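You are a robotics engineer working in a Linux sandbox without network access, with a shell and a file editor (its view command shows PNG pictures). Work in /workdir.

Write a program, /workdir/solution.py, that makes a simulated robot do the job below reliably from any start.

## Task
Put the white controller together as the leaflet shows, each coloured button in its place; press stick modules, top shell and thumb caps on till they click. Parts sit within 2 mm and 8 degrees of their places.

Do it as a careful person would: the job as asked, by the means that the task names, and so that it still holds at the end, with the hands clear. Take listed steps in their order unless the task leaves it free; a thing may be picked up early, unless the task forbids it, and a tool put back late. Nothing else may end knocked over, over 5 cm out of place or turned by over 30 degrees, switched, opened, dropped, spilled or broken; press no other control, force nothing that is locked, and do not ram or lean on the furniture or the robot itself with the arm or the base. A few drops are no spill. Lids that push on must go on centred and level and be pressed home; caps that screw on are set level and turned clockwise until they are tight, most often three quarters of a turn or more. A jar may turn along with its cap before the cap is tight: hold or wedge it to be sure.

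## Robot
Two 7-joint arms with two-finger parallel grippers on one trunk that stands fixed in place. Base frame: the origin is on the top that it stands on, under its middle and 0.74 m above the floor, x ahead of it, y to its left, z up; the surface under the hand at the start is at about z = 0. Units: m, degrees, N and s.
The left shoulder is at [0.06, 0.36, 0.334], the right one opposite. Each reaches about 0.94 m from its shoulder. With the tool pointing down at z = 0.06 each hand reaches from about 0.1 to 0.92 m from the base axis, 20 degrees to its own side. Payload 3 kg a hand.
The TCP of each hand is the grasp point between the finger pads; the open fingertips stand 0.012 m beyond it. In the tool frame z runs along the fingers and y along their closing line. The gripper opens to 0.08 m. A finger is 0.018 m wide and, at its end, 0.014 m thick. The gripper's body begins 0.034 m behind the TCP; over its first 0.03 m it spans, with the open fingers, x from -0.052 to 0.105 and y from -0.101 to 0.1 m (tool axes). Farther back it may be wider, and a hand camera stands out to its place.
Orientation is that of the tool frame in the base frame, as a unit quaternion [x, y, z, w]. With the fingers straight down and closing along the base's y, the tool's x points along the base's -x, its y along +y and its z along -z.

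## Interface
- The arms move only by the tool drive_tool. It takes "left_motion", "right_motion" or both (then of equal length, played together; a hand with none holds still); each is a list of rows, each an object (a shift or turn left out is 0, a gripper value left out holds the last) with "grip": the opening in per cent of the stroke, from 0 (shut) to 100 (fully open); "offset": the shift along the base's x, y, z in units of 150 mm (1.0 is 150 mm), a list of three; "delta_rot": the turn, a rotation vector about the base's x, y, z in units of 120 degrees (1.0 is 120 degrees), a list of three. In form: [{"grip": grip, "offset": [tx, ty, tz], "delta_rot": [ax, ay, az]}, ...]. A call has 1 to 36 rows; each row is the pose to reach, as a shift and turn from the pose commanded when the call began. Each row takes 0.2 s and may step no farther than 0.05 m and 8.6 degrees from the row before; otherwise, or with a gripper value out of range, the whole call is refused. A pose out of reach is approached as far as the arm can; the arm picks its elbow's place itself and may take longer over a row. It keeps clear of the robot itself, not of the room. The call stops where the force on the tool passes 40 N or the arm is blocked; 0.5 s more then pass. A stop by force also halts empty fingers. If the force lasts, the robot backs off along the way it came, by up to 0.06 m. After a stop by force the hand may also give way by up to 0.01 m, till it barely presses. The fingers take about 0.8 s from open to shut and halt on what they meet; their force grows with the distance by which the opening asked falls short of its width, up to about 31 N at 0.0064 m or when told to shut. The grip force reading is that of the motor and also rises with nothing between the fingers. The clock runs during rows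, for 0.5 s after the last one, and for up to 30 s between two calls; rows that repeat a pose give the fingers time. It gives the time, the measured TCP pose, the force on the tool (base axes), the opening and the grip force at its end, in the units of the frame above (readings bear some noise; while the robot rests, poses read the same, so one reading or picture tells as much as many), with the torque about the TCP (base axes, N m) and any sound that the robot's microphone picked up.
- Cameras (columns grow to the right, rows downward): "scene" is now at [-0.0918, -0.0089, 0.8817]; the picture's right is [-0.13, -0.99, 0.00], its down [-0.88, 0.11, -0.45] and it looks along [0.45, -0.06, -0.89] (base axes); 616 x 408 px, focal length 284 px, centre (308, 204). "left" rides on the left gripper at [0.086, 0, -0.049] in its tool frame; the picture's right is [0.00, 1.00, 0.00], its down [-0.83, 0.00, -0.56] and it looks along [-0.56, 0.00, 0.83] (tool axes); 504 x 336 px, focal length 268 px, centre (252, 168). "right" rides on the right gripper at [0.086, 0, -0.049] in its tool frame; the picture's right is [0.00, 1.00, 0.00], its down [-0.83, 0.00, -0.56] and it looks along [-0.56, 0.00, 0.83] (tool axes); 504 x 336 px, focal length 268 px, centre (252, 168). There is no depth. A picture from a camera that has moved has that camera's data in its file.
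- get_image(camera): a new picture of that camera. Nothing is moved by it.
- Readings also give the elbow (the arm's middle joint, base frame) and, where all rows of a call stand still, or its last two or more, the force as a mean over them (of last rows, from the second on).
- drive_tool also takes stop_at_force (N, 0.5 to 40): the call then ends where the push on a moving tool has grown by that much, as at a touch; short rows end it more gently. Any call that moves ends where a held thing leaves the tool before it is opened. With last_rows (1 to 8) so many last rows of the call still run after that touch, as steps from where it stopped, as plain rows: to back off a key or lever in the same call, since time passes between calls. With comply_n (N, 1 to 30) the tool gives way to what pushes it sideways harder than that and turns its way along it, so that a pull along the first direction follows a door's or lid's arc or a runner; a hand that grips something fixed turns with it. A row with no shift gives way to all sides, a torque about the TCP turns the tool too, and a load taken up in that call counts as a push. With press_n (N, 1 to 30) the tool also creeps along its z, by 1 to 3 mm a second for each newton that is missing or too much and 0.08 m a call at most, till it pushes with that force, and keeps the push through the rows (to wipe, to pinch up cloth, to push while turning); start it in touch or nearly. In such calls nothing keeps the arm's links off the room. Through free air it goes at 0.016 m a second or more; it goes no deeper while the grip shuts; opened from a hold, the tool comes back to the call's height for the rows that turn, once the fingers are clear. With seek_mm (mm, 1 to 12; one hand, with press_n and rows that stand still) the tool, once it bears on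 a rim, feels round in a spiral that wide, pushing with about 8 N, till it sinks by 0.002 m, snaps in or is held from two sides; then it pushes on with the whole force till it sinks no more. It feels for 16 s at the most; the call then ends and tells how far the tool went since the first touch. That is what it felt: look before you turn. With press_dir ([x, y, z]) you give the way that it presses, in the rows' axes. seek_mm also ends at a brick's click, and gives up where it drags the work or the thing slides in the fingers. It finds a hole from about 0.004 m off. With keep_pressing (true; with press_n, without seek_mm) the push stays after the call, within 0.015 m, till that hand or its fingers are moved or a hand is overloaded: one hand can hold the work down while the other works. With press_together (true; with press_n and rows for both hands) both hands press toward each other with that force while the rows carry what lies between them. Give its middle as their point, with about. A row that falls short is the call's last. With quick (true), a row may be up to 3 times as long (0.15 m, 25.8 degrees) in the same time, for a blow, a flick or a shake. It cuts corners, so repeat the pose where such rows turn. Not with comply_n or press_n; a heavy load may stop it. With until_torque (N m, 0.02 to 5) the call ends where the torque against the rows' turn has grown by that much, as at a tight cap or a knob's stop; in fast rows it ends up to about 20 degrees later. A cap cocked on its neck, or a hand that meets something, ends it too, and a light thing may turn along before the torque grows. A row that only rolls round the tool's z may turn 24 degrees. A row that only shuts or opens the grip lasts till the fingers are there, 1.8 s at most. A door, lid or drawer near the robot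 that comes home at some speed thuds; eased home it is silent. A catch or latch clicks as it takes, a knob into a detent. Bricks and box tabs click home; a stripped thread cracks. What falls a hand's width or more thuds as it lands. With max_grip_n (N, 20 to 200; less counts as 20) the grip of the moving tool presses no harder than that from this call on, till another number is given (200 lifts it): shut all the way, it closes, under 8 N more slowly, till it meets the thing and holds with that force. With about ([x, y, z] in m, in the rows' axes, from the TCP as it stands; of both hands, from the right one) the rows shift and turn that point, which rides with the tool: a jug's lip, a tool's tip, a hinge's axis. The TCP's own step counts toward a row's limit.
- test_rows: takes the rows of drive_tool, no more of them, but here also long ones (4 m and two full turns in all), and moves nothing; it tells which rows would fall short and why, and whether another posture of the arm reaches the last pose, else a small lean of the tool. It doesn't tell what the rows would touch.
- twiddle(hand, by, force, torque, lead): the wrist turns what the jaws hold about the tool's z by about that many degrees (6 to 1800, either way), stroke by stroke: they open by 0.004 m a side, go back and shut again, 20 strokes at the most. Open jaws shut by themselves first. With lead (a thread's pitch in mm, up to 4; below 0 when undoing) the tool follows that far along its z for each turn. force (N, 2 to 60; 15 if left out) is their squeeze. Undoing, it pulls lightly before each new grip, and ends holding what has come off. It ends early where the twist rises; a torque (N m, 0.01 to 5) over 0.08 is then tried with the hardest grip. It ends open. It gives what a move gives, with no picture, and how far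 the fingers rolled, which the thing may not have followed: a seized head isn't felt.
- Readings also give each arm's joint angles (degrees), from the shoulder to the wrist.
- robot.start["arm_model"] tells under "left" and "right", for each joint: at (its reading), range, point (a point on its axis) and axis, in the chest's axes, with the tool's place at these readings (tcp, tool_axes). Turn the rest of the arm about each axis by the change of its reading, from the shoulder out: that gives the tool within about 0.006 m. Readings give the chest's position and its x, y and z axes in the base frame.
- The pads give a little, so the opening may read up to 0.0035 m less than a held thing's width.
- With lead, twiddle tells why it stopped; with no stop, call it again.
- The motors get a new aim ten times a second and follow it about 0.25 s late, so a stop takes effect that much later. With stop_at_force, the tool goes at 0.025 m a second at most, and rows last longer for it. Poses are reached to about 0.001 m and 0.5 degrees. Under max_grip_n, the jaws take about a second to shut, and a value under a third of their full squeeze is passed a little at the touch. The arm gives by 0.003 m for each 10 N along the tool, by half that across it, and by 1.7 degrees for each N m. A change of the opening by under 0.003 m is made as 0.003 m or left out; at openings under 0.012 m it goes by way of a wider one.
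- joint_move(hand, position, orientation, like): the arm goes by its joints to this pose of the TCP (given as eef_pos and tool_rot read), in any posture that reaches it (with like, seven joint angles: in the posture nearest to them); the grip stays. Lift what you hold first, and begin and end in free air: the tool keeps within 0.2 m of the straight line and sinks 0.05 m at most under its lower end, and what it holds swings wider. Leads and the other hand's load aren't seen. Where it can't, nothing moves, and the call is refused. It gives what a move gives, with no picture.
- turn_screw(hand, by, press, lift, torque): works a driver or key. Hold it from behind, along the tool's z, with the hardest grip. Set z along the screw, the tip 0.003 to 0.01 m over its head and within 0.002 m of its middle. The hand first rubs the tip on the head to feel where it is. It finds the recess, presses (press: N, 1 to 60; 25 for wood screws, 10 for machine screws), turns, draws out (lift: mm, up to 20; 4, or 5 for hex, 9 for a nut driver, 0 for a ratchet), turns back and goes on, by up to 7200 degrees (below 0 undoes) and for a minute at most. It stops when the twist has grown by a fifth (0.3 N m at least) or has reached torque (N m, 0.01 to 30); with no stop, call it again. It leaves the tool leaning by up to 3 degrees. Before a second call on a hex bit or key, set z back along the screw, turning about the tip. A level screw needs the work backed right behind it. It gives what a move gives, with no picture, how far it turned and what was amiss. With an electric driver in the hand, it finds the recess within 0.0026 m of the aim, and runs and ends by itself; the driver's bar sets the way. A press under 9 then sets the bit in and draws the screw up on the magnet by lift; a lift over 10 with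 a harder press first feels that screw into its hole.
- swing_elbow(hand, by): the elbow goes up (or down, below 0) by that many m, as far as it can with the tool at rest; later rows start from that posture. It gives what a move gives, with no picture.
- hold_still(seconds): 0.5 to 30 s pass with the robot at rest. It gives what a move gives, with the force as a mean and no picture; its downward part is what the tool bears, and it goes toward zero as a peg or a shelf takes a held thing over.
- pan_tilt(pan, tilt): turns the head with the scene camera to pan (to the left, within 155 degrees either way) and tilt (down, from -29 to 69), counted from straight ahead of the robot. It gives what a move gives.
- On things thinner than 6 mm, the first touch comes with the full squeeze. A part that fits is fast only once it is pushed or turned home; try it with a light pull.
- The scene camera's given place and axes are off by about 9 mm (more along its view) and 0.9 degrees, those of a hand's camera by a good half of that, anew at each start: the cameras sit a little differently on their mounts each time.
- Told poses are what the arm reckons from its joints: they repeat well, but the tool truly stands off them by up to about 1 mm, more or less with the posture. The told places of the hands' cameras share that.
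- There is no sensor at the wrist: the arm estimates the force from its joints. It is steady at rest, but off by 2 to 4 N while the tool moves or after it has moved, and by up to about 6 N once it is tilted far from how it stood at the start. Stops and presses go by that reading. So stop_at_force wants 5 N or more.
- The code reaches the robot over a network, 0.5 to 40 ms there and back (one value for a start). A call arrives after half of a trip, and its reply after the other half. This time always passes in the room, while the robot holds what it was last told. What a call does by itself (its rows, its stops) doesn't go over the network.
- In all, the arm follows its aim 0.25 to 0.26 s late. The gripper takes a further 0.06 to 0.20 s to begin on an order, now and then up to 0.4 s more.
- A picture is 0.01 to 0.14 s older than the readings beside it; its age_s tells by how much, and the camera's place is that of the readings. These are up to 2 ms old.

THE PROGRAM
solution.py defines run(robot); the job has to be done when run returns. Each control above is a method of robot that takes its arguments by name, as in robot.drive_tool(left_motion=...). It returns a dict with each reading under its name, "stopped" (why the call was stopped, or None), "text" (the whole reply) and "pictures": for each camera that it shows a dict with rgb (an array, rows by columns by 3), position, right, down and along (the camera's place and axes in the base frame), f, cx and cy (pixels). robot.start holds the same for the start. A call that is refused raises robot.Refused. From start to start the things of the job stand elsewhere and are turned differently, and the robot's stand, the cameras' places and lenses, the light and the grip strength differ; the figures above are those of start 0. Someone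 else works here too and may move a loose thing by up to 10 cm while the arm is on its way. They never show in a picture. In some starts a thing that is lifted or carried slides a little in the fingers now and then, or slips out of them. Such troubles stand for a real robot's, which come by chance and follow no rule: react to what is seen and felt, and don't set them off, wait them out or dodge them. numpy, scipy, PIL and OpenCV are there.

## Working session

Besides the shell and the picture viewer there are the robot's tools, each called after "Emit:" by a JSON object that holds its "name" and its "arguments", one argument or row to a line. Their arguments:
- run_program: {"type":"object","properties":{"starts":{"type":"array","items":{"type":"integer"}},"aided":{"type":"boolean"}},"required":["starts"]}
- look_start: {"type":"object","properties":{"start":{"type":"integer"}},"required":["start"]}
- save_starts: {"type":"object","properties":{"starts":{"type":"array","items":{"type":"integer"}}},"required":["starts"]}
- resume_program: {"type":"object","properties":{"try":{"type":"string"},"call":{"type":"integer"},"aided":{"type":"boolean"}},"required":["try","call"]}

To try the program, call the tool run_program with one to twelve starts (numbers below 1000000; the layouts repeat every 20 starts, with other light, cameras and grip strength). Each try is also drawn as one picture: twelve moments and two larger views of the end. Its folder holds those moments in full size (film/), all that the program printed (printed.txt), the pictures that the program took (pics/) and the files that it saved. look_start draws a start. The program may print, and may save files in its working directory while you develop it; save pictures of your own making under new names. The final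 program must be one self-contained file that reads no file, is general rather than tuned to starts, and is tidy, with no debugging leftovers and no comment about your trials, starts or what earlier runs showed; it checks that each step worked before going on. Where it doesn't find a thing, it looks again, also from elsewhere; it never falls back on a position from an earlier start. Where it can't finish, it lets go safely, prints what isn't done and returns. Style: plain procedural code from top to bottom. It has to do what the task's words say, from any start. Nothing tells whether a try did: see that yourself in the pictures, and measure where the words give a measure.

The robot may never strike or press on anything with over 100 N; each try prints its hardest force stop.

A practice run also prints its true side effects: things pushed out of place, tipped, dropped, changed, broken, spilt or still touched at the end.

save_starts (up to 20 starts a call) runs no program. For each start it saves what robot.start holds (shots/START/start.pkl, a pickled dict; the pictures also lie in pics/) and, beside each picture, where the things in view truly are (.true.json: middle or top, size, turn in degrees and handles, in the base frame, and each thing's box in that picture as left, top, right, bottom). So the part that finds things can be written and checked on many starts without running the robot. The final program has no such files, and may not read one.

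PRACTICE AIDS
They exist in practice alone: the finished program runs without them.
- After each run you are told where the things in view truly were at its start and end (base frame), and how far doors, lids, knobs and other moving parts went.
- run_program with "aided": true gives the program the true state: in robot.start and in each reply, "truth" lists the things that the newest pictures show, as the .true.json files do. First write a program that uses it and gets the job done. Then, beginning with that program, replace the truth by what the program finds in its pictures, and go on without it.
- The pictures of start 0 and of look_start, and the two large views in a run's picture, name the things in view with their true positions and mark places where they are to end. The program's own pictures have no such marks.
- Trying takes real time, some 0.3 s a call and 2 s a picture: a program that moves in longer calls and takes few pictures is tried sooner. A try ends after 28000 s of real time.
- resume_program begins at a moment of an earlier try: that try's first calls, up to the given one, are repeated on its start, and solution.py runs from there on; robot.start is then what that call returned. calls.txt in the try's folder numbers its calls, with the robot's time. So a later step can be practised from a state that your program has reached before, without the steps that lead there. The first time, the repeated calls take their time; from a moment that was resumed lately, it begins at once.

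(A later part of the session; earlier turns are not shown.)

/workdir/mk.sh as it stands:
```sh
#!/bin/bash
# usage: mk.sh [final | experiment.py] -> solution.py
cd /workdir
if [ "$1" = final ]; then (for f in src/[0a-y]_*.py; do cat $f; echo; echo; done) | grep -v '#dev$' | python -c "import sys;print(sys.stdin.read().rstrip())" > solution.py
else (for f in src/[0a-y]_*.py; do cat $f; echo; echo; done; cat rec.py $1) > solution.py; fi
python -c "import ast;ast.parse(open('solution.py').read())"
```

```bash
cd /workdir/src; cat g_act.py h_job.py
```

```text
# ---------------------------------------------------------------- travelling and looking

def raised(hand, pose, height):
    lowest = apply(pose, corners_of(blocks_with_load(opening(hand))))[:, 2].min()
    return frame((0, 0, max(0, height - lowest))) @ pose


def at_ease(hand, pose):
    """An upright tool pose near this one, well within reach and well away from the leaflet."""
    numbers = tool_numbers(hand, pose)
    local = apply(inv(state.base), numbers[:3])
    span = (apply(state.base, (local[0], min(local[1], 50), 0)) - shoulder(hand))[:2]
    position = np.r_[shoulder(hand)[:2] + unit(span) * np.clip(norm(span), 380, 680), max(numbers[2], 130)]
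    middle = easy_yaw(hand, position)
    return tool_at(position, np.clip(numbers[6], middle - 135, middle + 135))


def travel(hand, goal, grip=None):
    """Go up, across and down to the goal by the clearest way. True if the tool got there."""
    cloud, blocks, start = obstacles(), blocks_with_load(max(opening(hand), grip or 0)), state.aim[hand]
    height = 8 + max([apply(thing.pose, thing.kind.shape.sparse)[:, 2].max() for thing in state.things if thing is not state.load] + [35])

    def trouble(way):
        stations = [pose for first, last in zip(way, way[1:]) for pose in way_between(hand, first, last, 25)]
        return sum((strain(hand, pose) == np.inf) + 3 * max(0, 1 - room(pose, blocks, cloud) / 6) for pose in stations[:-1])

    ways = [[raised(hand, pose, height + rise) for pose in way]
            for way in ([start, goal], [start, at_ease(hand, start), at_ease(hand, goal), goal]) for rise in (0, 50)]
    way = min(ways, key=trouble)
    log('  way', [w is way for w in ways].index(True), trouble(way))  #dev
    poses = []
    for first, last in zip([start] + way, way + [goal]):
        if not np.allclose(first, last, atol=0.01):
            poses += way_between(hand, first, last, 25 if state.load else 40) + [last]
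    arrived = drive(hand, poses + [goal], grip)
    if abs(state.reading[hand + '_joint angles'][2]) > 25:
        try:
            state.reading = state.robot.swing_elbow(hand=hand, by=0.1)
            say(hand, 'elbow', goal)  #dev
        except state.robot.Refused:
            pass
    if not arrived and not (state.load and not holding(hand)):
        state.failed.append((hand, goal))
    return arrived


def park(hand):
    travel(hand, tool_at((500, 420 if hand == 'left' else -300, 420), -45 * SIDE[hand]), 80)


def use(hand):
    if state.hand not in (None, hand):
        park(state.hand)
    state.hand = hand


def look(hand, target, yaw, lean, distance):
    use(hand)
    travel(hand, viewing_pose(target, yaw, lean, distance), 80)
    return photo(hand)


def two_views(hand, pose, lift, grip=None):
    """Pictures from beside and above the tool pose and from straight above it; None if the hand did not get there."""
    near, cloud = frame((0, 0, lift)) @ pose, obstacles()
    aside = flat(0, 0, 0, tool_numbers(hand, pose)[6])
    far = min((frame(apply(aside, step)) @ near for step in ((40, 0, 28), (15, 35, 28), (15, -35, 28), (-15, 30, 28), (-15, -30, 28))),
              key=lambda far: pose_cost(hand, far, max(opening(hand), grip or 0), cloud) > max(8, pose_cost(hand, near, 0, cloud) + 2))
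    if travel(hand, far, grip):
        first = photo(hand)
        if move(hand, frame((0, 0, 28)) @ near, near, step=15, rest=2):
            return [first, photo(hand)]
    if not state.load or holding(hand):
        state.failed.append((hand, pose))
    return None


def survey(variant=0):
    """Pictures of the whole table from above; each variant takes them from other places."""
    x, y = ((350, 0), (300, 60), (410, -60), (260, -30))[variant % 4]
    rows = {'right': (-320, -190, -60), 'left': (210, 70)}
    return [look(hand, (max(x, 350 if abs(row) > 300 else 0), row + y, 7), -90 * SIDE[hand], 30, 270)
            for hand in sorted(SIDE, key=lambda hand: hand != state.hand) for row in rows[hand]]


def find_loose_parts(views):
    """Find all the parts that are still to be put in."""
    state.things = [thing for thing in state.things if thing.seated]
    for thing in find_parts(views, [seat.kind for seat in state.seats if not seat.filled], state.things):
        state.things.append(Record(kind=thing.kind, pose=thing.pose, seated=False))
        log('  found', thing.kind.name, middle_of(thing), 'tilt %.0f score %.2f' % (tilt_of(thing.pose), thing.score))  #dev


def inspect(plan):
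    """Look closely at the part that the plan is to take, and at its neighbours. False if it is not there."""
    hand, thing = plan.hand, plan.thing
    use(hand)
    tips = apply(plan.tool, corners_of(hand_blocks(plan.gap)))[:, 2].min()
    state.robot.tag = 'pick'  #dev
    views = two_views(hand, plan.tool, apply(thing.pose, thing.kind.shape.sparse)[:, 2].max() + 8 - tips, plan.gap)
    if not views:
        return True
    seen = match_at(thing.kind, views, middle_of(thing), 12, 1.0 if thing.kind.shape.radius < 40 else 2.0, [thing.pose])
    log('  seen', thing.kind.name, middle_of(seen), 'moved', middle_of(seen) - middle_of(thing), 'tilt %.1f yaw %.0f score %.2f' % (tilt_of(seen.pose), yaw_of(seen.pose), seen.score))  #dev
    if seen.score < 0.3:
        return False
    thing.pose, state.inspected = seen.pose, thing
    return True


# ---------------------------------------------------------------- handling

def settle(hand, goal, tolerance=0.3):
    """Take up what the arm is short of the goal."""
    for share in (1, 0.7, 0.7, 0.7):
        miss = goal[:3, 3] - tool_pose(hand)[:3, 3]
        if norm(miss[:2]) < tolerance and abs(miss[2]) < 0.7 or not shift(hand, *np.clip(miss * share, -2, 2), stop_at_force=8):
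            break


def squeeze_for(width):
    return width - 8 if width > 18 else 0.0


def holding(hand):
    return opening(hand) > squeeze_for(state.load.width) + 1.5


def grasp(plan):
    """Take the part and lift it a little. True if it is in the hand."""
    hand, thing = plan.hand, plan.thing
    state.inspected = None
    above = frame((0, 0, 5)) @ plan.tool
    if norm(rotvec_of(inv(state.aim[hand]) @ plan.tool)) > 8 or norm((state.aim[hand] - plan.tool)[:2, 3]) > 4:
        travel(hand, frame((0, 0, 30)) @ plan.tool, plan.gap)
    move(hand, frame((0, 0, state.aim[hand][2, 3] - plan.tool[2, 3])) @ plan.tool, grip=plan.gap, rest=1)
    if move(hand, above, step=5, stop_at_force=8):
        settle(hand, above, 0.5)
        shift(hand, z=-5, step=2, stop_at_force=8)
    miss = inv(plan.tool) @ tool_pose(hand)
    if norm(miss[:3, 3]) < 2.5:
        drive(hand, [state.aim[hand]] * 2, squeeze_for(plan.width))
        thing.width, thing.held = plan.width, frame(-miss[:3, 3] * [1, 0, 1]) @ plan.held
        state.load = thing
        if holding(hand) and opening(hand) < plan.width + 2:
            shift(hand, z=10, step=4)
            return True
    log('  GRASP FAILED', miss[:3, 3], opening(hand))  #dev
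    state.failed.append((hand, plan.tool))
    let_go(hand, plan.gap)
    return False


def let_go(hand, gap):
    drive(hand, [state.aim[hand]] * 2, gap)
    state.load = None
    shift(hand, z=12, step=4)


def fit_held(views):
    """Measure how the part sits in the fingers. False if it is not recognised there."""
    thing = state.load

    def fitted(start, spread, reaches):
        def placed(values, view):
            return inv(state.mount[view.camera]) @ nudged(start, values, thing.kind.shape.middle)

        values, match = fit_edges(thing.kind.shape, views, placed, spread, reaches)
        return match, nudged(start, values, thing.kind.shape.middle)

    firm = fitted(thing.held, [1, 0.5, 0.15, 0.3, 0.3, 1], (4, 3, 2, 1.5))
    starts = [(0, 0, 0)] if firm[0] > 0.5 else product((-3, 0, 3), (0, 3, 6), (-12, 0, 12))
    slid = max((fitted(nudged(thing.held, np.array([x, 0, z, 0, pitch, 0])), [2, 0.5, 2, 1, 6, 1], (6, 4, 3, 2, 1.5))
                for x, z, pitch in starts), key=lambda fit: fit[0])
    log('  held firm %.2f' % firm[0], (firm[1] - thing.held)[:3, 3], rotvec_of(firm[1] @ inv(thing.held)), 'slid %.2f' % slid[0], (slid[1] - thing.held)[:3, 3], rotvec_of(slid[1] @ inv(thing.held)))  #dev
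    match, held = slid if slid[0] > firm[0] + 0.06 else firm
    if match > 0.2:
        thing.held = held
    return match > 0.2


def put_down(hand):
    """Stand the held part at a free place."""
    thing = state.load
    for _ in range(3):
        tool = plan_put_down(hand, thing, thing.held, thing.width + 8, free_spots(thing), obstacles())[1]
        if tool is None or not holding(hand):
            break
        log('  put down', tool_numbers(hand, tool), 'tilt', tilt_of(tool @ thing.held))  #dev
        if travel(hand, frame((0, 0, 12)) @ tool):
            planned = thing.held
            state.robot.tag = 'put'  #dev
            fit_held([photo(hand)])
            if norm((thing.held - planned)[:3, 3]) < 2 and norm(rotvec_of(thing.held @ inv(planned))) < 5:
                break
    if holding(hand):
        points = apply(state.aim[hand], np.vstack([apply(thing.held, thing.kind.shape.sparse), corners_of(hand_blocks(0))]))
        shift(hand, z=(floor_at(points) - points[:, 2]).max() + 0.2, step=2, stop_at_force=7)
    thing.pose = tool_pose(hand) @ thing.held
    if tilt_of(thing.pose) < 25:
        foot = apply(thing.pose, (0, 0, 0))
        thing.pose = flat(*foot[:2], floor_at(foot), yaw_of(thing.pose))
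    let_go(hand, thing.width + 8)
    shift(hand, z=15)


def realign(carrier, views, *others):
    """Measure where the assembly is from one of its parts."""
    others = [thing for thing in state.things if thing.seated and thing is not carrier] + list(others)
    pose, match = fit_pose(carrier.kind.shape, views, carrier.pose, [1.5, 1.5, 0.3, 0, 0, 1], (5, 3, 2, 1.5), others)
    log('  carrier', carrier.kind.name, '%.2f' % match, (pose - carrier.pose)[:3, 3], '%.2f' % (yaw_of(pose) - yaw_of(carrier.pose)))  #dev
    if match > 0.2:
        change = pose @ inv(carrier.pose)
        state.base = change @ state.base
        for thing in state.things:
            if thing.seated:
                thing.pose = change @ thing.pose
    return match > 0.2


def press(hand, forces):
    """Push down, harder each time, until there is a click."""
    clicks = state.clicks
    for force in forces:
        shift(hand, z=-3 - force / 3, step=1, stop_at_force=force)
        if state.clicks > clicks:
            return True
    return False


def insert(plan, seat):
    """Put the held part in its seat and let go. False if it is still in the hand or was lost."""
    hand, thing, kind = plan.hand, plan.thing, plan.thing.kind
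    state.robot.tag = 'hover'  #dev
    views = two_views(hand, seat_pose(seat) @ plan.turn @ inv(thing.held), kind.entry + 12)
    for nudge in [(0, 0), (0, 0), (0.7, 0), (-0.7, 0), (0, 0.7), (0, -0.7), (0, 0)]:
        if not views or not holding(hand) or not fit_held(views) or not realign(carrier_of(seat), views, thing):
            return False
        goal = seat_pose(seat) @ plan.turn @ inv(thing.held)
        if room(goal, hand_blocks(plan.width), obstacles()) < -0.5:
            return False
        above = frame((*nudge, kind.entry + 1.5)) @ goal
        move(hand, above, step=6, stop_at_force=8)
        settle(hand, above)
        say(hand, 'above', above)  #dev
        clicks = state.clicks
        shift(hand, z=-kind.entry - 4.5, step=0.8, stop_at_force=8)
        say(hand, 'touch', goal)  #dev
        if tool_pose(hand)[2, 3] - goal[2, 3] < seat.proud:
            seat.clicked = state.clicks > clicks or kind.clicks and press(hand, (18, 26))
            thing.pose = seat_pose(seat) @ plan.turn
            let_go(hand, plan.width + 5)
            return True
        move(hand, frame((0, 0, kind.entry + 3)) @ goal, step=3, rest=2)
        state.robot.tag = 'retry'  #dev
        views = [photo(hand)]
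    return False


def check_seated(hand, thing, seat, tool):
    """Look at the part in its seat; gives how far off it is, in the seat's axes: shifts and turns."""
    state.robot.tag = 'check'  #dev
    views = two_views(hand, tool, max(0, apply(thing.pose, thing.kind.shape.sparse)[:, 2].max() + 20 - tool[2, 3]), 60)
    if not views:
        return None
    if thing.kind.name != 'top shell':
        realign(carrier_of(seat), views, thing)
    others = [other for other in state.things if other.seated]
    home = seat_pose(seat) @ flat(0, 0, 0, round(yaw_of(inv(seat_pose(seat)) @ thing.pose) / thing.kind.period) * thing.kind.period)
    fits = [fit_pose(thing.kind.shape, views, frame((0, 0, z)) @ home, [1.5, 1.5, 1.5, 4, 4, 3], (5, 3, 2, 1.5), others) for z in (0, 2.5)]
    pose, match = max(fits, key=lambda fit: fit[1])
    off = inv(home) @ pose
    log('  CHECK', thing.kind.name, '%.2f' % match, off[:3, 3], rotvec_of(off), seat.clicked)  #dev
    thing.pose = pose
    return off if match > 0.25 else None


def press_home(hand, thing, seat, tool):
    """Push a part that is in place but has not clicked with the closed fingertips."""
    top = thing.kind.shape.points[:, 2].max()
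    for x, y in seat.press_at:
        spot = apply(thing.pose, (x, y, top + 12))
        above = tool_at(spot + (0, 0, 12), tool_numbers(hand, tool)[6])
        if not seat.clicked and travel(hand, above, 0):
            shift(hand, z=-16, step=2, stop_at_force=8)
            seat.clicked = press(hand, (24, 33))
            shift(hand, z=12, step=4)


def install(seat):
    """Fetch a part of the seat's kind and put it in."""
    log('STEP', seat.kind.name, 't=%.0f' % state.reading['t'])  #dev
    searches = 0
    for _ in range(30):
        loose = [thing for thing in state.things if thing.kind is seat.kind and not thing.seated]
        thing = min(loose, key=lambda thing: norm(middle_of(thing) - seat_pose(seat)[:3, 3]) * (thing is not state.inspected), default=None)
        plan = thing and (plan_insertion(thing, seat) or plan_move(thing))
        if plan: log('  plan', plan.hand, 'direct' if plan.turn is not None else 'move', tool_numbers(plan.hand, plan.tool), plan.gap)  #dev
        if plan and (state.inspected is not thing or plan.hand != state.hand):
            if inspect(plan):
                continue
        elif plan:
            if not grasp(plan):
                continue
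            if plan.turn is not None and insert(plan, seat):
                tool = thing.pose @ inv(thing.held)
                off = check_seated(plan.hand, thing, seat, tool)
                if off is not None and seat.kind.clicks and not seat.clicked and norm(off[:2, 3]) < 1.5:
                    press_home(plan.hand, thing, seat, tool)
                    off = check_seated(plan.hand, thing, seat, tool)
                if off is not None and norm(off[:3, 3]) < 1.6 and tilt_of(off) < 5:
                    thing.seated, seat.filled = True, thing
                    return
                continue
            if holding(plan.hand):
                put_down(plan.hand)
                continue
            log('  LOST')  #dev
            let_go(plan.hand, plan.gap)
        searches += 1
        if searches > 5:
            break
        state.robot.tag = 'survey'  #dev
        find_loose_parts(survey(searches))
    raise Stuck('the ' + seat.kind.name + ' could not be put in')
# ---------------------------------------------------------------- the job

def make_seats(buttons):
    """The seats in the order of the leaflet, each given in the frame of the part that carries it."""
    seats = []

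    def add(name, x, y, z, on=None, seen_by=None, proud=1.6, press_at=((0, 0),)):
        seats.append(Record(kind=state.kinds[name], pose=flat(x, y, z), parent=on, seen_by=seen_by or on, proud=proud,
                          press_at=press_at, filled=None, clicked=False))
        return seats[-1]

    add('battery', 0, -3, 2.9)
    add('motor', -58.5, -48, 2.9)
    add('motor', 58.5, -48, 2.9)
    board = add('board', 0, 0, 12.3, proud=2.5)
    modules = [add('module', x, -13, 3.5, board, proud=1.5) for x in (-15, 15)]
    add('direction pad', -42, 4, 3.5, board)
    pad = add('button pad', 42, 4, 3.5, board)
    for kind, (x, y) in zip(buttons, ((-12.5, 0), (0, 12.5), (12.5, 0), (0, -12.5))):
        add(kind.name, x, y, 2, pad, proud=2.2)
    top = add('top shell', 0, 0, 12.6, proud=3.6, press_at=((0, 14), (-58, -14), (60, -18)))
    for module in modules:
        add('cap', 0, 0, 15.4, module, top, proud=4.2)
    return seats


def calibrate(hand):
    """Find how the hand's camera sits, and where exactly the lower shell is."""
    shell = state.things[0]
    for distance in (170, 200):
        state.robot.tag = 'cal'  #dev
        views = [look(hand, apply(shell.pose, (0, -13, 8)), -yaw * SIDE[hand], lean, distance)
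                 for yaw, lean in ((-30, 0), (10, 30), (90, 0), (135, 30), (180, 0))]
        pose, match = fit_mount(hand, shell.kind.shape, views, shell.pose)
        log('cal', hand, pose[:3, 3], yaw_of(pose), match)  #dev
        if match > 0.3:
            state.base = shell.pose = flat(*pose[:3, 3], yaw_of(pose))
            return
    raise Stuck('the lower shell could not be measured')


def read_leaflet():
    """Find the leaflet, and read from it where each button goes."""
    for distance in (400, 340, 460):
        state.robot.tag = 'leaflet'  #dev
        views = [look('left', apply(state.base, (0, 255, 170)), yaw, -25, distance) for yaw in (-25, 5)]
        leaflet, match = find_leaflet(views)
        log('leaflet', leaflet[:3, 3], match)  #dev
        if match > 0.3:
            state.leaflet = leaflet
            buttons = read_buttons(views + [look('left', apply(leaflet, (129.5, 64.5, 0)), -15, -5, 220)])
            if buttons:
                return buttons
    raise Stuck('the leaflet could not be read')


def look_over():
    """Find the lower shell, the leaflet and the parts."""
    for hand in SIDE:
        shift(hand, z=max(0, 330 - state.aim[hand][2, 3]))
    state.hand = 'right'
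    park('left')
    for variant in range(4):
        state.robot.tag = 'survey'  #dev
        views = survey(variant)
        by_hand = [[view for view in views if view.camera == hand] for hand in SIDE]
        for own in by_hand:
            balance_white(own)
        shells = [thing for own in by_hand for thing in find_parts(own, [state.kinds['lower shell']], [])]
        log('shells', [(thing.pose[:3, 3], yaw_of(thing.pose), thing.score) for thing in shells])  #dev
        if shells:
            break
    else:
        raise Stuck('the lower shell was not found')
    shell = max(shells, key=lambda thing: thing.score)
    state.base, state.things = shell.pose, [Record(kind=shell.kind, pose=shell.pose, seated=True)]
    calibrate('left')
    state.seats = make_seats(read_leaflet())
    calibrate('right')
    for own in by_hand:
        balance_white(own)
    find_loose_parts(views)


def run(robot):
    robot = Recorder(robot)  #dev
    state.robot, state.reading, state.kinds = robot, robot.start, make_kinds()
    state.aim = {hand: tool_pose(hand) for hand in SIDE}
    state.base = flat(340, 0, 7, -90)
    try:
        look_over()
        for seat in state.seats:
            install(seat)
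    except (Stuck, robot.Refused) as reason:
        left = [seat.kind.name for seat in state.seats if not seat.filled]
        print('Not finished:', reason, '- still to be put in:', ', '.join(left) or 'everything')
        log('STUCK', reason)  #dev
        if state.load:
            put_down(state.hand)
    finally:  #dev
        robot.dump()  #dev
    park(state.hand)
```

```bash
cd /workdir; cat rec.py dev.py tools.py
```

```text
# ---- development recorder
import pickle, time
class Recorder:
    def __init__(self, robot):
        self.robot = robot; self.start = robot.start; self.Refused = robot.Refused
        self.pics = []; self.tag = ''; self.last = robot.start; self.truth = {}; self.n = 0
    def __getattr__(self, name):
        def call(**kw):
            reply = getattr(self.robot, name)(**kw); self.n += 1
            if name == 'get_image':
                d = dict(reply['pictures'][kw['camera']]); d.update(name=self.tag, cam=kw['camera'], truth=reply.get('truth'), call=self.n,
                    mount={k: v.copy() for k, v in state.mount.items()}, white=dict(state.white), base=state.base.copy(), leaflet=state.leaflet,
                    things=[(t.kind.name, t.pose.copy(), t.seated, t.held.copy() if t is state.load else None) for t in state.things],
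                    read={k: v for k, v in self.last.items() if k not in ('pictures', 'truth', 'text', 'arm_model')})
                self.pics.append(d)
            elif 't' in reply: self.last = reply
            return reply
        return call
    def dump(self): pickle.dump(self.pics, open('pics.pkl', 'wb'))
np.set_printoptions(precision=2, suppress=True, linewidth=200)
def log(*a):
    with open('log.txt', 'a') as f: print(*a, file=f)
def say(h, what, goal):
    r = state.reading
    extra = {k[:24]: str(v)[:70 if k != 'stopped' else 12] for k, v in r.items() if not any(k.startswith(a) for a in ('left_', 'right_', 'chest', 'head', 'text', 'pictures', 'truth', 'right joints', 'left joints', 'stops so', 'arm_model')) and k != 't' and v is not None}
    T = tool_pose(h)
    log('      #%d' % state.robot.n, h[0], what, T[:3, 3].round(1), 'err', (T - goal)[:3, 3].round(1), 'F', r[h + '_contact_force'], 'gap %.1f' % opening(h), np.round(r[h + '_joint angles']).astype(int), extra or '')
import glob
for _f in sorted(glob.glob('/workdir/src/[0a-y]_*.py')): exec(compile(open(_f).read(),_f,'exec'))
from tools import load, save, up, grid, survey, truth, gam
import time
np.set_printoptions(precision=2,suppress=True,linewidth=200)
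def mkview(p,camera=None):
    camera=camera or p.get('cam','right')
    state.reading=p['read']
    if camera!='scene' and camera+'_eef_pos' not in p['read']:
        R=np.array([p['right'],p['down'],p['along']]).T@CAMERA[:3,:3].T
        state.reading={camera+'_eef_pos':np.array(p['position'])-R@CAMERA[:3,3]/1000,camera+'_tool_rot':[0,1,0,0],camera+'_finger_gap':0.08}
    return make_view(p,camera)
def overlay(view,items,k=4,g=0.6,crop=None,pad=15):
    im=up(gam(view.rgb,g),k).copy(); allp=[]
    for shape,pose in items:
        i,px,n=visible_edges(shape,inv(camera_of(view))@pose,view); allp.append(px)
        for u,v in px: cv2.circle(im,(int(round((u+.5)*k-.5)),int(round((v+.5)*k-.5))),0 if k<4 else 1,(255,0,0),-1)
    px=np.vstack(allp)
    if len(px)==0: return im[:10,:10]
    lo=np.maximum(px.min(0)-pad,0).astype(int)*k; hi=(px.max(0)+pad).astype(int)*k
    if crop: c=px.mean(0).astype(int); lo=np.maximum(c-crop//2,0)*k; hi=lo+crop*k
    return np.ascontiguousarray(im[lo[1]:hi[1],lo[0]:hi[0]][::-1,::-1])
def residuals(shape,views,poses,names=None,reach=2.5):
    """per edge group: best dx,dy,dz,dr"""
    data={}
    for v,pose in zip(views,poses):
        T=inv(camera_of(v))@pose; i,px,n=visible_edges(shape,T,v)
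        if len(i)<5: continue
        o,c=find_edges(v,px,n,reach); out=unit((shape.first[i]+shape.second[i])*[1,1,0])
        J=np.stack([((project(v,apply(T,shape.points[i]+0.01*d))-px)*n).sum(1)/0.01 for d in (np.eye(3)[0],np.eye(3)[1],np.eye(3)[2],out)],1)
        for g in np.unique(shape.group[i]):
            m=shape.group[i]==g; data.setdefault(g,[]).append(np.c_[J[m],o[m],c[m]])
    for g in sorted(data):
        if names is not None and g//100 not in names: continue
        D=np.vstack(data[g]); J,o,c=D[:,:4],D[:,4],D[:,5]; x=np.zeros(4)
        if len(D)<15: continue
        for s in (2,1,.6,.5,.5,.5):
            w=c/(1+((o-J@x)/s)**2)**2; x=np.linalg.solve(J.T@(J*w[:,None])+np.eye(4)*2,J.T@(w*o))
        print(g//100,'side' if g%100==99 else 'z%.1f'%((g%100-4)/2),len(D),'dx,dy,dz,dr',x,'q %.2f'%w.mean())
import pickle
STARTS=(20,21,22,23,24,26,27,33,35,36,38)
def pics(start,run='01[45]'):
    return pickle.load(open(sorted(glob.glob('/workdir/runs/%s_start%d/pics.pkl'%(run,start)))[-1],'rb'))
def true_base(P):
    c=1000*np.array([t for t in truth(P) if t['name']=='lower shell'][0]['centre']); return flat(c[0]+22,c[1],7,-90)
def setup(s):
    c=pickle.load(open('/workdir/cal.pkl','rb'))[s]; state.mount.update(c['mount']); return pics(s),c['base']
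def all_truth(s):
    T=truth(survey(s%20))
    return [t for t in T if 'leaflet' not in t['name'] and 'tray' not in t['name']]
KINDS=state.kinds=make_kinds()
def log(*a): print(*a)
NAMES={'rumble motor':'motor','controller battery':'battery','controller board':'board','stick module':'module','thumb cap':'cap'}
def tkind(t): return KINDS[NAMES.get(t['name'],t['name'])]
def prepared(s):
    P,state.base=setup(s); V=[mkview(p) for p in P if p['name']=='survey']
    state.white={'left':np.zeros(3),'right':np.zeros(3)}
    for h in SIDE: balance_white([v for v in V if v.camera==h])
    return P,V
def judge(found,T):
    out='';used=[]
    for f in found:
        d=[norm(middle_of(f)[:2]-1000*np.array(t['centre'][:2])) if tkind(t) is f.kind else 999 for t in T]; t=T[int(np.argmin(d))]
        if min(d)<7:
            used.append(t); bad=abs(tilt_of(f.pose)-t['tilt'])>8
            if f.score<0.5 or bad: out+=' %s %.2f%s;'%(f.kind.name,f.score,' t%.0f/%d'%(tilt_of(f.pose),t['tilt']) if bad else '')
        else: out+=' FALSE %s %.2f %s;'%(f.kind.name,f.score,middle_of(f).round())
    for t in T:
        if 'lower' not in t['name'] and not any(t is u for u in used): out+=' MISSED %s %s t%d;'%(t['name'],np.round(1000*np.array(t['centre'])),t['tilt'])
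    return out
ALL=[k for k in KINDS.values() for _ in range(2 if k.name in('motor','module','cap') else 1) if k.name!='lower shell']
import pickle, cv2, numpy as np, glob, json
def load(run): 
    return pickle.load(open(glob.glob(f'/workdir/runs/{run}*/pics.pkl')[0],'rb'))
def save(name, im): cv2.imwrite('/workdir/tmp/'+name, cv2.cvtColor(np.ascontiguousarray(im), cv2.COLOR_RGB2BGR))
def up(im,k): return cv2.resize(im,None,fx=k,fy=k,interpolation=cv2.INTER_CUBIC)
def grid(ims, n):
    h=max(i.shape[0] for i in ims); w=max(i.shape[1] for i in ims)
    ims=[np.pad(i,((0,h-i.shape[0]),(0,w-i.shape[1]),(0,0))) for i in ims]
    while len(ims)%n: ims.append(np.zeros_like(ims[0]))
    return np.vstack([np.hstack(ims[i:i+n]) for i in range(0,len(ims),n)])
def survey(s):
    return pickle.load(open(glob.glob(f'/workdir/runs/00[45]_start{s}/pics.pkl')[0],'rb'))
def truth(P):
    T=[]
    for p in P:
        for t in p['truth'] or []:
            if 'size' in t and t['centre'][0]<0.8 and not any(u['name']==t['name'] and np.linalg.norm(np.subtract(u['centre'],t['centre']))<0.004 for u in T): T.append(t)
    return T
from scipy.spatial.transform import Rotation as Rot
def campose(p, cal=None):
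    C=np.array(p['position'],float); R=np.array([p['right'],p['down'],p['along']],float).T
    u,_,v=np.linalg.svd(R); R=u@v
    if cal is not None:
        C=C+R@cal[:3]; R=R@Rot.from_rotvec(cal[3:6]).as_matrix()
    return C,R
def proj(p, X, cal=None):
    C,R=campose(p,cal); q=(np.asarray(X)-C)@R
    f=p['f']; xy=q[...,:2]/q[...,2:]
    if cal is not None and len(cal)>6:
        f=f*(1+cal[6]); xy=xy*(1+cal[7]*(xy**2).sum(-1,keepdims=True))
    return xy*f+[p['cx']-.5,p['cy']-.5]
def back(p, uv, z, cal=None):
    C,R=campose(p,cal); uv=np.asarray(uv,float)
    d=np.concatenate([(uv-[p['cx']-.5,p['cy']-.5])/p['f'],np.ones(uv.shape[:-1]+(1,))],-1)@R.T
    return C+d*((z-C[2])/d[...,2])[...,None]
def ortho(p, c, yaw, z, w, h, res, cal=None, img=None):
    """part frame: u right, v up; yaw = direction of u"""
    a=np.radians(yaw); U=np.array([np.cos(a),np.sin(a),0]); V=np.array([-np.sin(a),np.cos(a),0])
    us=(np.arange(int(round(w/res)))+.5)*res-w/2; vs=h/2-(np.arange(int(round(h/res)))+.5)*res
    X=np.array([c[0],c[1],z])+us[None,:,None]*U+vs[:,None,None]*V
    m=proj(p,X,cal).astype(np.float32)
    return cv2.remap(p['rgb'] if img is None else img,m[...,0],m[...,1],cv2.INTER_CUBIC)
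def ruler(im, w, h, step=0.01):
    im=np.ascontiguousarray(im); H,W=im.shape[:2]; res=w/W
    for k in range(-int(w/2/step),int(w/2/step)+1):
        x=int(round(W/2+k*step/res-.5)); cv2.line(im,(x,0),(x,8),(255,0,0),1); cv2.putText(im,str(int(round(k*step*1000))),(x-8,20),0,0.4,(255,0,0),1)
        for j in range(-int(h/2/step),int(h/2/step)+1):
            y=int(round(H/2-j*step/res-.5)); cv2.drawMarker(im,(x,y),(255,0,0),cv2.MARKER_CROSS,5,1)
    for j in range(-int(h/2/step),int(h/2/step)+1):
        y=int(round(H/2-j*step/res-.5)); cv2.putText(im,str(int(round(j*step*1000))),(2,y+4),0,0.4,(255,0,0),1)
    return im
gam=lambda im,g=0.55:(255*(np.clip(im,0,255)/255.)**g).astype(np.uint8)
```

```bash
cd /workdir; ./mk.sh; wc -l solution.py
```

```text
1374 solution.py
```

Emit:
{"name": "run_program", "arguments": {
  "starts": [14]
}}

```text
start 14: the program ran to its end; ended at 644 s after 481 calls; force stops 0; side effects: none; picture: runs/017_start14/film.png
truly, at the start (base frame, m): rumble motor middle [0.404, 0.04, 0.019], turned 18.0 degrees; rumble motor middle [0.464, -0.149, 0.019], turned -116.0 degrees; controller battery middle [0.402, -0.041, 0.011], turned -107.0 degrees; controller board middle [0.273, 0.21, 0.011], turned -90.0 degrees; button pad middle [0.373, -0.195, 0.01], turned -90.0 degrees; orange button middle [0.486, -0.046, 0.009], turned -50.0 degrees; direction pad middle [0.396, -0.294, 0.009], turned 32.0 degrees; top shell middle [0.397, 0.21, 0.016], turned -90.0 degrees; controller leaflet middle [0.608, 0.003, 0.133], turned -90.0 degrees; seal tester power switch middle [0.855, -0.155, 0.198], turned to -12.0 degrees (shut -12.0, open 12.0); work tray middle [0.345, 0.03, 0.008], turned -90.0 degrees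; lower shell middle [0.316, 0.03, 0.017], turned -90.0 degrees; seal tester lid middle [0.95, -0.291, 0.282], turned to -0.0 degrees (shut 0.0, open 100.0)
truly, at the end (base frame, m): controller board middle [0.338, 0.03, 0.022], turned -90.0 degrees; yellow button middle [0.354, -0.012, 0.033], turned 167.0 degrees; purple button middle [0.341, -0.024, 0.033], turned -104.0 degrees; orange button middle [0.329, -0.012, 0.033], turned -33.0 degrees; teal button middle [0.341, 0.0, 0.033], turned 62.0 degrees; direction pad middle [0.341, 0.072, 0.032], turned 0.0 degrees; stick module middle [0.324, 0.045, 0.034], turned -90.0 degrees; stick module middle [0.324, 0.015, 0.034], turned -89.0 degrees; top shell middle [0.315, 0.03, 0.029], turned -90.0 degrees; thumb cap middle [0.324, 0.045, 0.046], turned -173.0 degrees; thumb cap middle [0.324, 0.015, 0.046], turned -78.0 degrees
truly, parts that move: seal tester power switch turns from -12 (shut) to 12 (open) degrees: -12 at the start, -12 to -12 on the way, -12 at the end; seal tester lid turns from 0 (shut) to 100 (open) degrees: -0 at the start, -0 to -0 on the way, -0 at the end
```

```bash
cd /workdir; grep -v '^      #' runs/017_start14/log.txt | cut -c1-200
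```

```text
  way 0 0
  way 0 0
  way 0 0
  way 0 0
  way 0 0
  way 0 0
  way 0 0
shells [(array([339.63,  20.47,   7.  ]), np.float64(-90.52058003288265), np.float64(0.3919222319747277)), (array([330.4 ,  19.53,   7.  ]), np.float64(-89.13229843781426), np.float64(0.26626368213625
  way 0 0
  way 0 0
  way 0 0
  way 0 0
  way 0 0
cal left [338.27  29.7    7.45] -90.60995195967813 0.6734902935607028
  way 0 0
  way 0 0
leaflet [514.87   3.99   0.04] 0.595537989302399
  way 0 0
dots 0.9584936194528351 (0, 1, 2, 3) 0.38137610212577866
  way 0 0
  way 0 0
  way 0 0
  way 0 0
  way 0 0
  way 0 0
cal right [337.87  30.2    6.91] -89.55850607486741 0.643669968473114
  found orange button [486.26 -44.85   7.36] tilt 0 score 0.84
  found top shell [397.36 209.67  16.06] tilt 0 score 0.70
  found direction pad [ 395.73 -293.42    8.11] tilt 0 score 0.69
  found board [272.94 210.87   9.96] tilt 0 score 0.67
  found battery [400.89 -40.98  10.91] tilt 0 score 0.66
  found purple button [352.15 -89.79  15.41] tilt 0 score 0.62
  found button pad [ 373.07 -194.53   10.06] tilt 0 score 0.58
  found motor [403.32  39.77  18.66] tilt 0 score 0.57
  found cap [ 257.05 -150.55   14.11] tilt 0 score 0.56
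  found cap [274.33 -84.52  14.11] tilt 0 score 0.55
  found yellow button [460.85   8.02  15.41] tilt 0 score 0.55
  found module [ 312.7  -150.18   17.91] tilt 0 score 0.53
  found teal button [473.22  93.11   7.38] tilt 0 score 0.53
  found motor [ 463.96 -148.03   18.66] tilt 0 score 0.52
  found module [ 312.   -100.21   17.91] tilt 0 score 0.52
STEP battery t=82
  plan right direct [400.89 -40.98  22.91   0.     0.     0.   162.74] 56
  way 0 0
  seen battery [402.34 -40.94  10.91] moved [1.45 0.04 0.  ] tilt 0.0 yaw 74 score 0.65
  plan right direct [402.34 -40.94  22.91   0.     0.     0.   163.54] 56
  way 0 0
  held firm 0.79 [-0.24 -0.03  0.15] [ 0.07 -0.07 -0.13] slid 0.87 [-1.12  0.    0.76] [ 0.14 -0.55 -0.08]
  carrier lower shell 0.55 [-0.    0.11 -0.06] 0.01
  held firm 0.94 [ 0.08 -0.02 -0.07] [0.01 0.02 0.  ] slid 0.94 [ 0.32 -0.04 -0.24] [0.09 0.16 0.1 ]
  carrier lower shell 0.62 [-0.06 -0.18  0.32] 0.00
  way 0 0
  carrier lower shell 0.57 [ 0.49 -0.02  0.02] -0.15
  CHECK battery 0.76 [-0.09 -0.22 -0.18] [ 0.4   0.01 -0.03] False
STEP motor t=132
  plan right direct [403.32  39.77  29.91   0.     0.     0.   181.65] 30
  way 0 0
  seen motor [403.82  40.27  18.93] moved [0.5  0.5  0.27] tilt 0.0 yaw 17 score 0.53
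  plan right direct [403.82  40.27  30.18   0.     0.     0.   182.22] 30
  way 0 0
  held firm 0.62 [-0.53  0.09  0.  ] [ 0.1   0.06 -0.16] slid 0.63 [-0.68  0.03  0.31] [ 0.63  0.75 -0.14]
  carrier lower shell 0.59 [ 0.26 -0.   -0.26] -0.03
  way 0 0
  carrier lower shell 0.59 [ 0.08 -0.38  0.11] -0.04
  CHECK motor 0.58 [0.21 0.14 0.32] [ 0.13  0.19 -0.14] False
STEP motor t=164
  plan right direct [ 463.96 -148.03   29.91    0.      0.      0.     18.89] 30
  way 0 0
  seen motor [ 464.03 -149.05   18.79] moved [ 0.06 -1.02  0.13] tilt 0.0 yaw -113 score 0.44
  plan right direct [ 464.03 -149.05   30.04    0.      0.      0.     21.56] 30
  way 0 0
  held firm 0.56 [-0.22  0.1   0.04] [-0.   -0.02  0.13] slid 0.59 [-0.81  0.11  0.81] [0.46 1.07 0.38]
  carrier lower shell 0.57 [-0.5   0.06  0.05] 0.06
  way 0 0
  carrier lower shell 0.66 [-0.24 -0.16 -0.24] 0.27
  CHECK motor 0.56 [0.57 0.15 0.35] [ 0.15 -1.32 -0.56] False
STEP board t=195
  plan right direct [272.95 230.87  19.71   0.     0.     0.    89.35] 56.3
  way 0 0
  seen board [273.19 210.44   9.9 ] moved [ 0.25 -0.44 -0.06] tilt 0.0 yaw -90 score 0.33
  plan right direct [273.03 230.44  19.65   0.     0.     0.    89.82] 56.3
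  way 0 0
  held firm 0.58 [ 0.49  0.1  -0.48] [-0.28  0.02 -0.37] slid 0.58 [ 0.51  0.09 -0.52] [-0.39  0.01 -0.37]
  carrier lower shell 0.49 [ 0.36 -0.7  -0.02] -0.49
  way 0 0
  carrier lower shell 0.59 [0.39 0.37 0.3 ] 0.38
  CHECK board 0.60 [ 0.2   0.33 -0.26] [-0.13  0.05 -0.  ] False
STEP module t=229
  plan right direct [ 312.   -100.21   24.91    0.      0.      0.    181.19] 26
  way 0 0
  seen module [312.88 -99.77  18.13] moved [0.89 0.44 0.22] tilt 0.0 yaw 1 score 0.56
  plan right direct [312.88 -99.77  25.13   0.     0.     0.   180.64] 26
  way 0 0
  held firm 0.56 [0.19 0.03 0.1 ] [ 0.03 -0.23  0.04] slid 0.58 [-0.47  0.01  0.49] [ 0.18 -0.82  0.2 ]
  carrier board 0.60 [-0.2   0.54 -0.4 ] -0.14
  way 0 0
  carrier board 0.61 [ 0.   -0.12  0.32] 0.41
  CHECK module 0.61 [-0.21 -0.05 -0.4 ] [0.3  0.38 0.2 ] True
STEP module t=267
  plan left direct [ 312.7  -150.18   24.91    0.      0.      0.    -89.5 ] 26
  way 0 0
  way 0 0
  seen module [ 313.24 -150.76   18.05] moved [ 0.53 -0.58  0.14] tilt 0.0 yaw -1 score 0.46
  plan left direct [ 313.24 -150.76   25.05    0.      0.      0.    -91.07] 26
  way 0 0
  held firm 0.55 [-0.64 -0.08 -0.11] [-0.03  0.05  0.2 ] slid 0.56 [ 0.15 -0.09 -0.55] [0.05 0.22 0.24]
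  carrier board 0.59 [ 0.48 -0.95  0.43] -0.58
  way 0 0
  carrier board 0.61 [0.21 0.44 0.08] -0.62
  CHECK module 0.65 [-0.01 -0.07 -0.19] [-1.12 -0.21  0.94] True
STEP direction pad t=308
  plan left direct [ 395.73 -293.42   16.86    0.      0.      0.    -57.33] 34
  way 0 0
  seen direction pad [ 395.48 -294.6     8.76] moved [-0.25 -1.18  0.65] tilt 0.0 yaw 32 score 0.36
  plan left direct [ 395.48 -294.6    17.51    0.      0.      0.    -58.35] 34
  way 0 0
  held firm 0.43 [ 0.58 -0.4  -0.02] [ 0.03 -0.02  1.64] slid 0.56 [-0.85 -0.26 -3.81] [0.12 1.68 0.91]
  carrier board 0.61 [-0.45  0.55  0.3 ] 0.02
  put down [ 435.87 -130.74   21.22   -0.     -1.69    0.      0.  ] tilt 0.11042607264005835
  way 0 0
  held firm 0.50 [ 0.08 -0.15 -0.01] [-0.    0.01  0.34] slid 0.55 [ 1.49 -0.1  -0.82] [-0.06  0.72  0.36]
  plan left direct [ 438.34 -130.95   25.86    0.      0.      0.     -1.71] 34
  way 0 0
  seen direction pad [ 437.33 -130.58   17.11] moved [-1.01  0.37 -0.  ] tilt 0.0 yaw 90 score 0.36
  plan left direct [ 437.33 -130.58   25.86    0.      0.      0.     -0.38] 34
  way 0 0
  held firm 0.47 [ 0.21 -0.25 -0.  ] [0.07 0.02 0.83] slid 0.51 [ 0.09 -0.34 -0.77] [ 0.24 -4.47  1.01]
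  carrier board 0.60 [ 0.15 -0.25 -0.14] 0.16
  way 0 0
  carrier board 0.60 [-0.15  0.04 -0.23] -0.25
  CHECK direction pad 0.51 [-0.04 -0.4  -0.6 ] [-0.45 -0.74  1.  ] False
STEP button pad t=370
  plan left direct [ 373.07 -194.53   21.91    0.      0.      0.    -89.95] 49.4
  way 0 0
  seen button pad [ 373.24 -195.27   10.63] moved [ 0.17 -0.74  0.57] tilt 0.0 yaw -0 score 0.35
  plan left direct [ 373.24 -195.27   22.48    0.      0.      0.    -90.5 ] 49.4
  way 0 0
  held firm 0.69 [0.66 0.01 0.51] [-0.22  0.14  0.27] slid 0.71 [-0.1   0.02  0.98] [-0.31 -0.32  0.26]
  carrier board 0.69 [ 0.83 -0.17  0.1 ] -0.08
  way 0 0
  carrier board 0.61 [-0.52 -0.36 -0.  ] 0.85
  CHECK button pad 0.66 [-0.37 -0.24 -0.52] [-0.35 -0.2  -0.61] False
STEP teal button t=398
  plan left direct [476.6   92.23  20.88   0.     0.     0.   -14.64] 19
  way 0 0
  seen teal button [468.82  93.83  16.08] moved [-4.39  0.72  8.7 ] tilt 0.0 yaw -0 score 0.56
  plan left direct [472.2   92.92  26.58   0.     0.     0.   -15.16] 19
  way 0 0
  way 0 0
  held firm 0.82 [-0.35 -0.1   0.08] [-0.02 -0.08  0.02] slid 0.88 [-1.11 -0.07  0.59] [-0.03  0.22  0.  ]
  carrier button pad 0.61 [0.06 0.31 0.18] 0.06
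  way 0 0
  carrier button pad 0.65 [-0.12 -0.17  0.08] 0.38
  CHECK teal button 0.53 [-0.32 -0.05 -0.39] [ 0.45  1.53 -0.11] False
STEP yellow button t=432
  plan left direct [463.87   6.25  25.91   0.     0.     0.   -30.36] 19
  way 0 0
  seen yellow button [461.85   7.85  16.34] moved [ 1.01 -0.16  0.93] tilt 0.0 yaw 0 score 0.60
  plan left direct [464.89   6.11  26.84   0.     0.     0.   -29.9 ] 19
  way 0 0
  held firm 0.87 [-1.32 -0.17 -0.02] [ 0.01  0.04 -0.  ] slid 0.90 [-1.53 -0.17  0.17] [ 0.1   0.6  -0.01]
  carrier button pad 0.65 [0.1  0.26 0.17] 0.06
  way 0 0
  carrier button pad 0.66 [-0.4   0.73 -0.55] 0.56
  CHECK yellow button 0.58 [ 0.15 -0.12 -1.12] [ 1.22  0.68 -0.13] False
STEP purple button t=462
  plan left direct [354.62 -92.27  25.91   0.     0.     0.   -45.09] 19
  way 0 0
  seen purple button [353.03 -90.08  15.96] moved [ 0.88 -0.29  0.55] tilt 0.0 yaw -0 score 0.53
  plan left direct [355.48 -92.57  26.46   0.     0.     0.   -45.48] 19
  way 0 0
  held firm 0.16 [-0.29 -0.24 -0.02] [ 0.01  0.   -0.  ] slid 0.81 [-1.37 -0.05 -0.65] [ 0.    1.17 -0.  ]
  carrier button pad 0.69 [-0.14 -0.21  0.42] 0.05
  way 0 0
  carrier button pad 0.55 [ 0.54 -0.19 -0.12] 2.48
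  CHECK purple button 0.54 [ 0.48  0.13 -0.95] [ 1.1  -0.68 -0.05] False
STEP orange button t=496
  plan left direct [482.88 -43.94  20.86   0.     0.     0.   -15.04] 19
  way 0 0
  seen orange button [486.27 -46.64   8.21] moved [ 0.01 -1.79  0.86] tilt 0.0 yaw 0 score 0.61
  plan left direct [482.89 -45.75  21.71   0.     0.     0.   -14.76] 19
  way 0 0
  held firm 0.83 [ 0.69 -0.14  0.07] [ 0.02 -0.02  0.01] slid 0.90 [-0.25 -0.19  0.73] [ 0.28  0.74 -0.  ]
  carrier button pad 0.62 [-0.31  0.15  0.26] -0.45
  way 0 0
  carrier button pad 0.60 [-0.84  0.36  0.09] -2.26
  CHECK orange button 0.64 [ 0.16  0.22 -0.63] [-0.95  0.06  0.12] False
STEP top shell t=530
  plan left direct [419.86 209.48  24.91   0.     0.     0.   -90.5 ] 68
  way 0 0
  seen top shell [397.57 209.79  17.27] moved [0.21 0.12 1.21] tilt 0.0 yaw -91 score 0.62
  plan left direct [420.07 209.58  26.12   0.     0.     0.   -90.53] 68
  way 0 0
  held firm 0.68 [ 0.06 -0.29  0.31] [-0.36 -0.08  0.26] slid 0.69 [ 0.08 -0.26  0.42] [-0.43  0.03  0.23]
  carrier lower shell 0.52 [-0.41 -0.67  0.05] -1.82
  way 0 0
  CHECK top shell 0.62 [-0.21  1.21  0.17] [ 0.5  -0.08  0.51] True
STEP cap t=570
  plan left direct [274.33 -84.52  24.91   0.     0.     0.   -89.8 ] 29
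  way 0 0
  seen cap [275.61 -84.69  15.37] moved [ 1.27 -0.18  1.26] tilt 0.0 yaw 1 score 0.52
  plan left direct [275.61 -84.69  26.17   0.     0.     0.   -88.82] 29
  way 0 0
  held firm 0.60 [ 1.07 -0.05  0.09] [-0.06  0.17  0.01] slid 0.70 [ 0.41 -0.    0.65] [-0.27  0.8  -0.01]
  carrier top shell 0.76 [ 0.15 -0.28 -0.04] -0.33
  way 0 0
  carrier top shell 0.71 [-0.19  0.13 -0.08] 0.28
  CHECK cap 0.61 [ 1.08  0.04 -0.01] [ 0.57 -0.84  0.47] True
STEP cap t=604
  plan left direct [ 257.05 -150.55   24.91    0.      0.      0.    -89.74] 29
  way 0 0
  seen cap [ 257.16 -150.33   15.25] moved [0.11 0.22 1.14] tilt 0.0 yaw 2 score 0.72
  plan left direct [ 257.16 -150.33   26.05    0.      0.      0.    -87.71] 29
  way 0 0
  held firm 0.59 [ 0.02 -0.    0.04] [-0.13  0.17  0.02] slid 0.67 [-0.03  0.23  0.15] [-1.55  0.57  0.01]
  carrier top shell 0.66 [ 0.18 -0.29 -0.11] -0.15
  way 0 0
  carrier top shell 0.69 [-0.25  0.07  0.12] 0.03
  CHECK cap 0.57 [0.64 0.33 0.34] [ 0.37 -0.64 -0.08] True
  way 0 0
```

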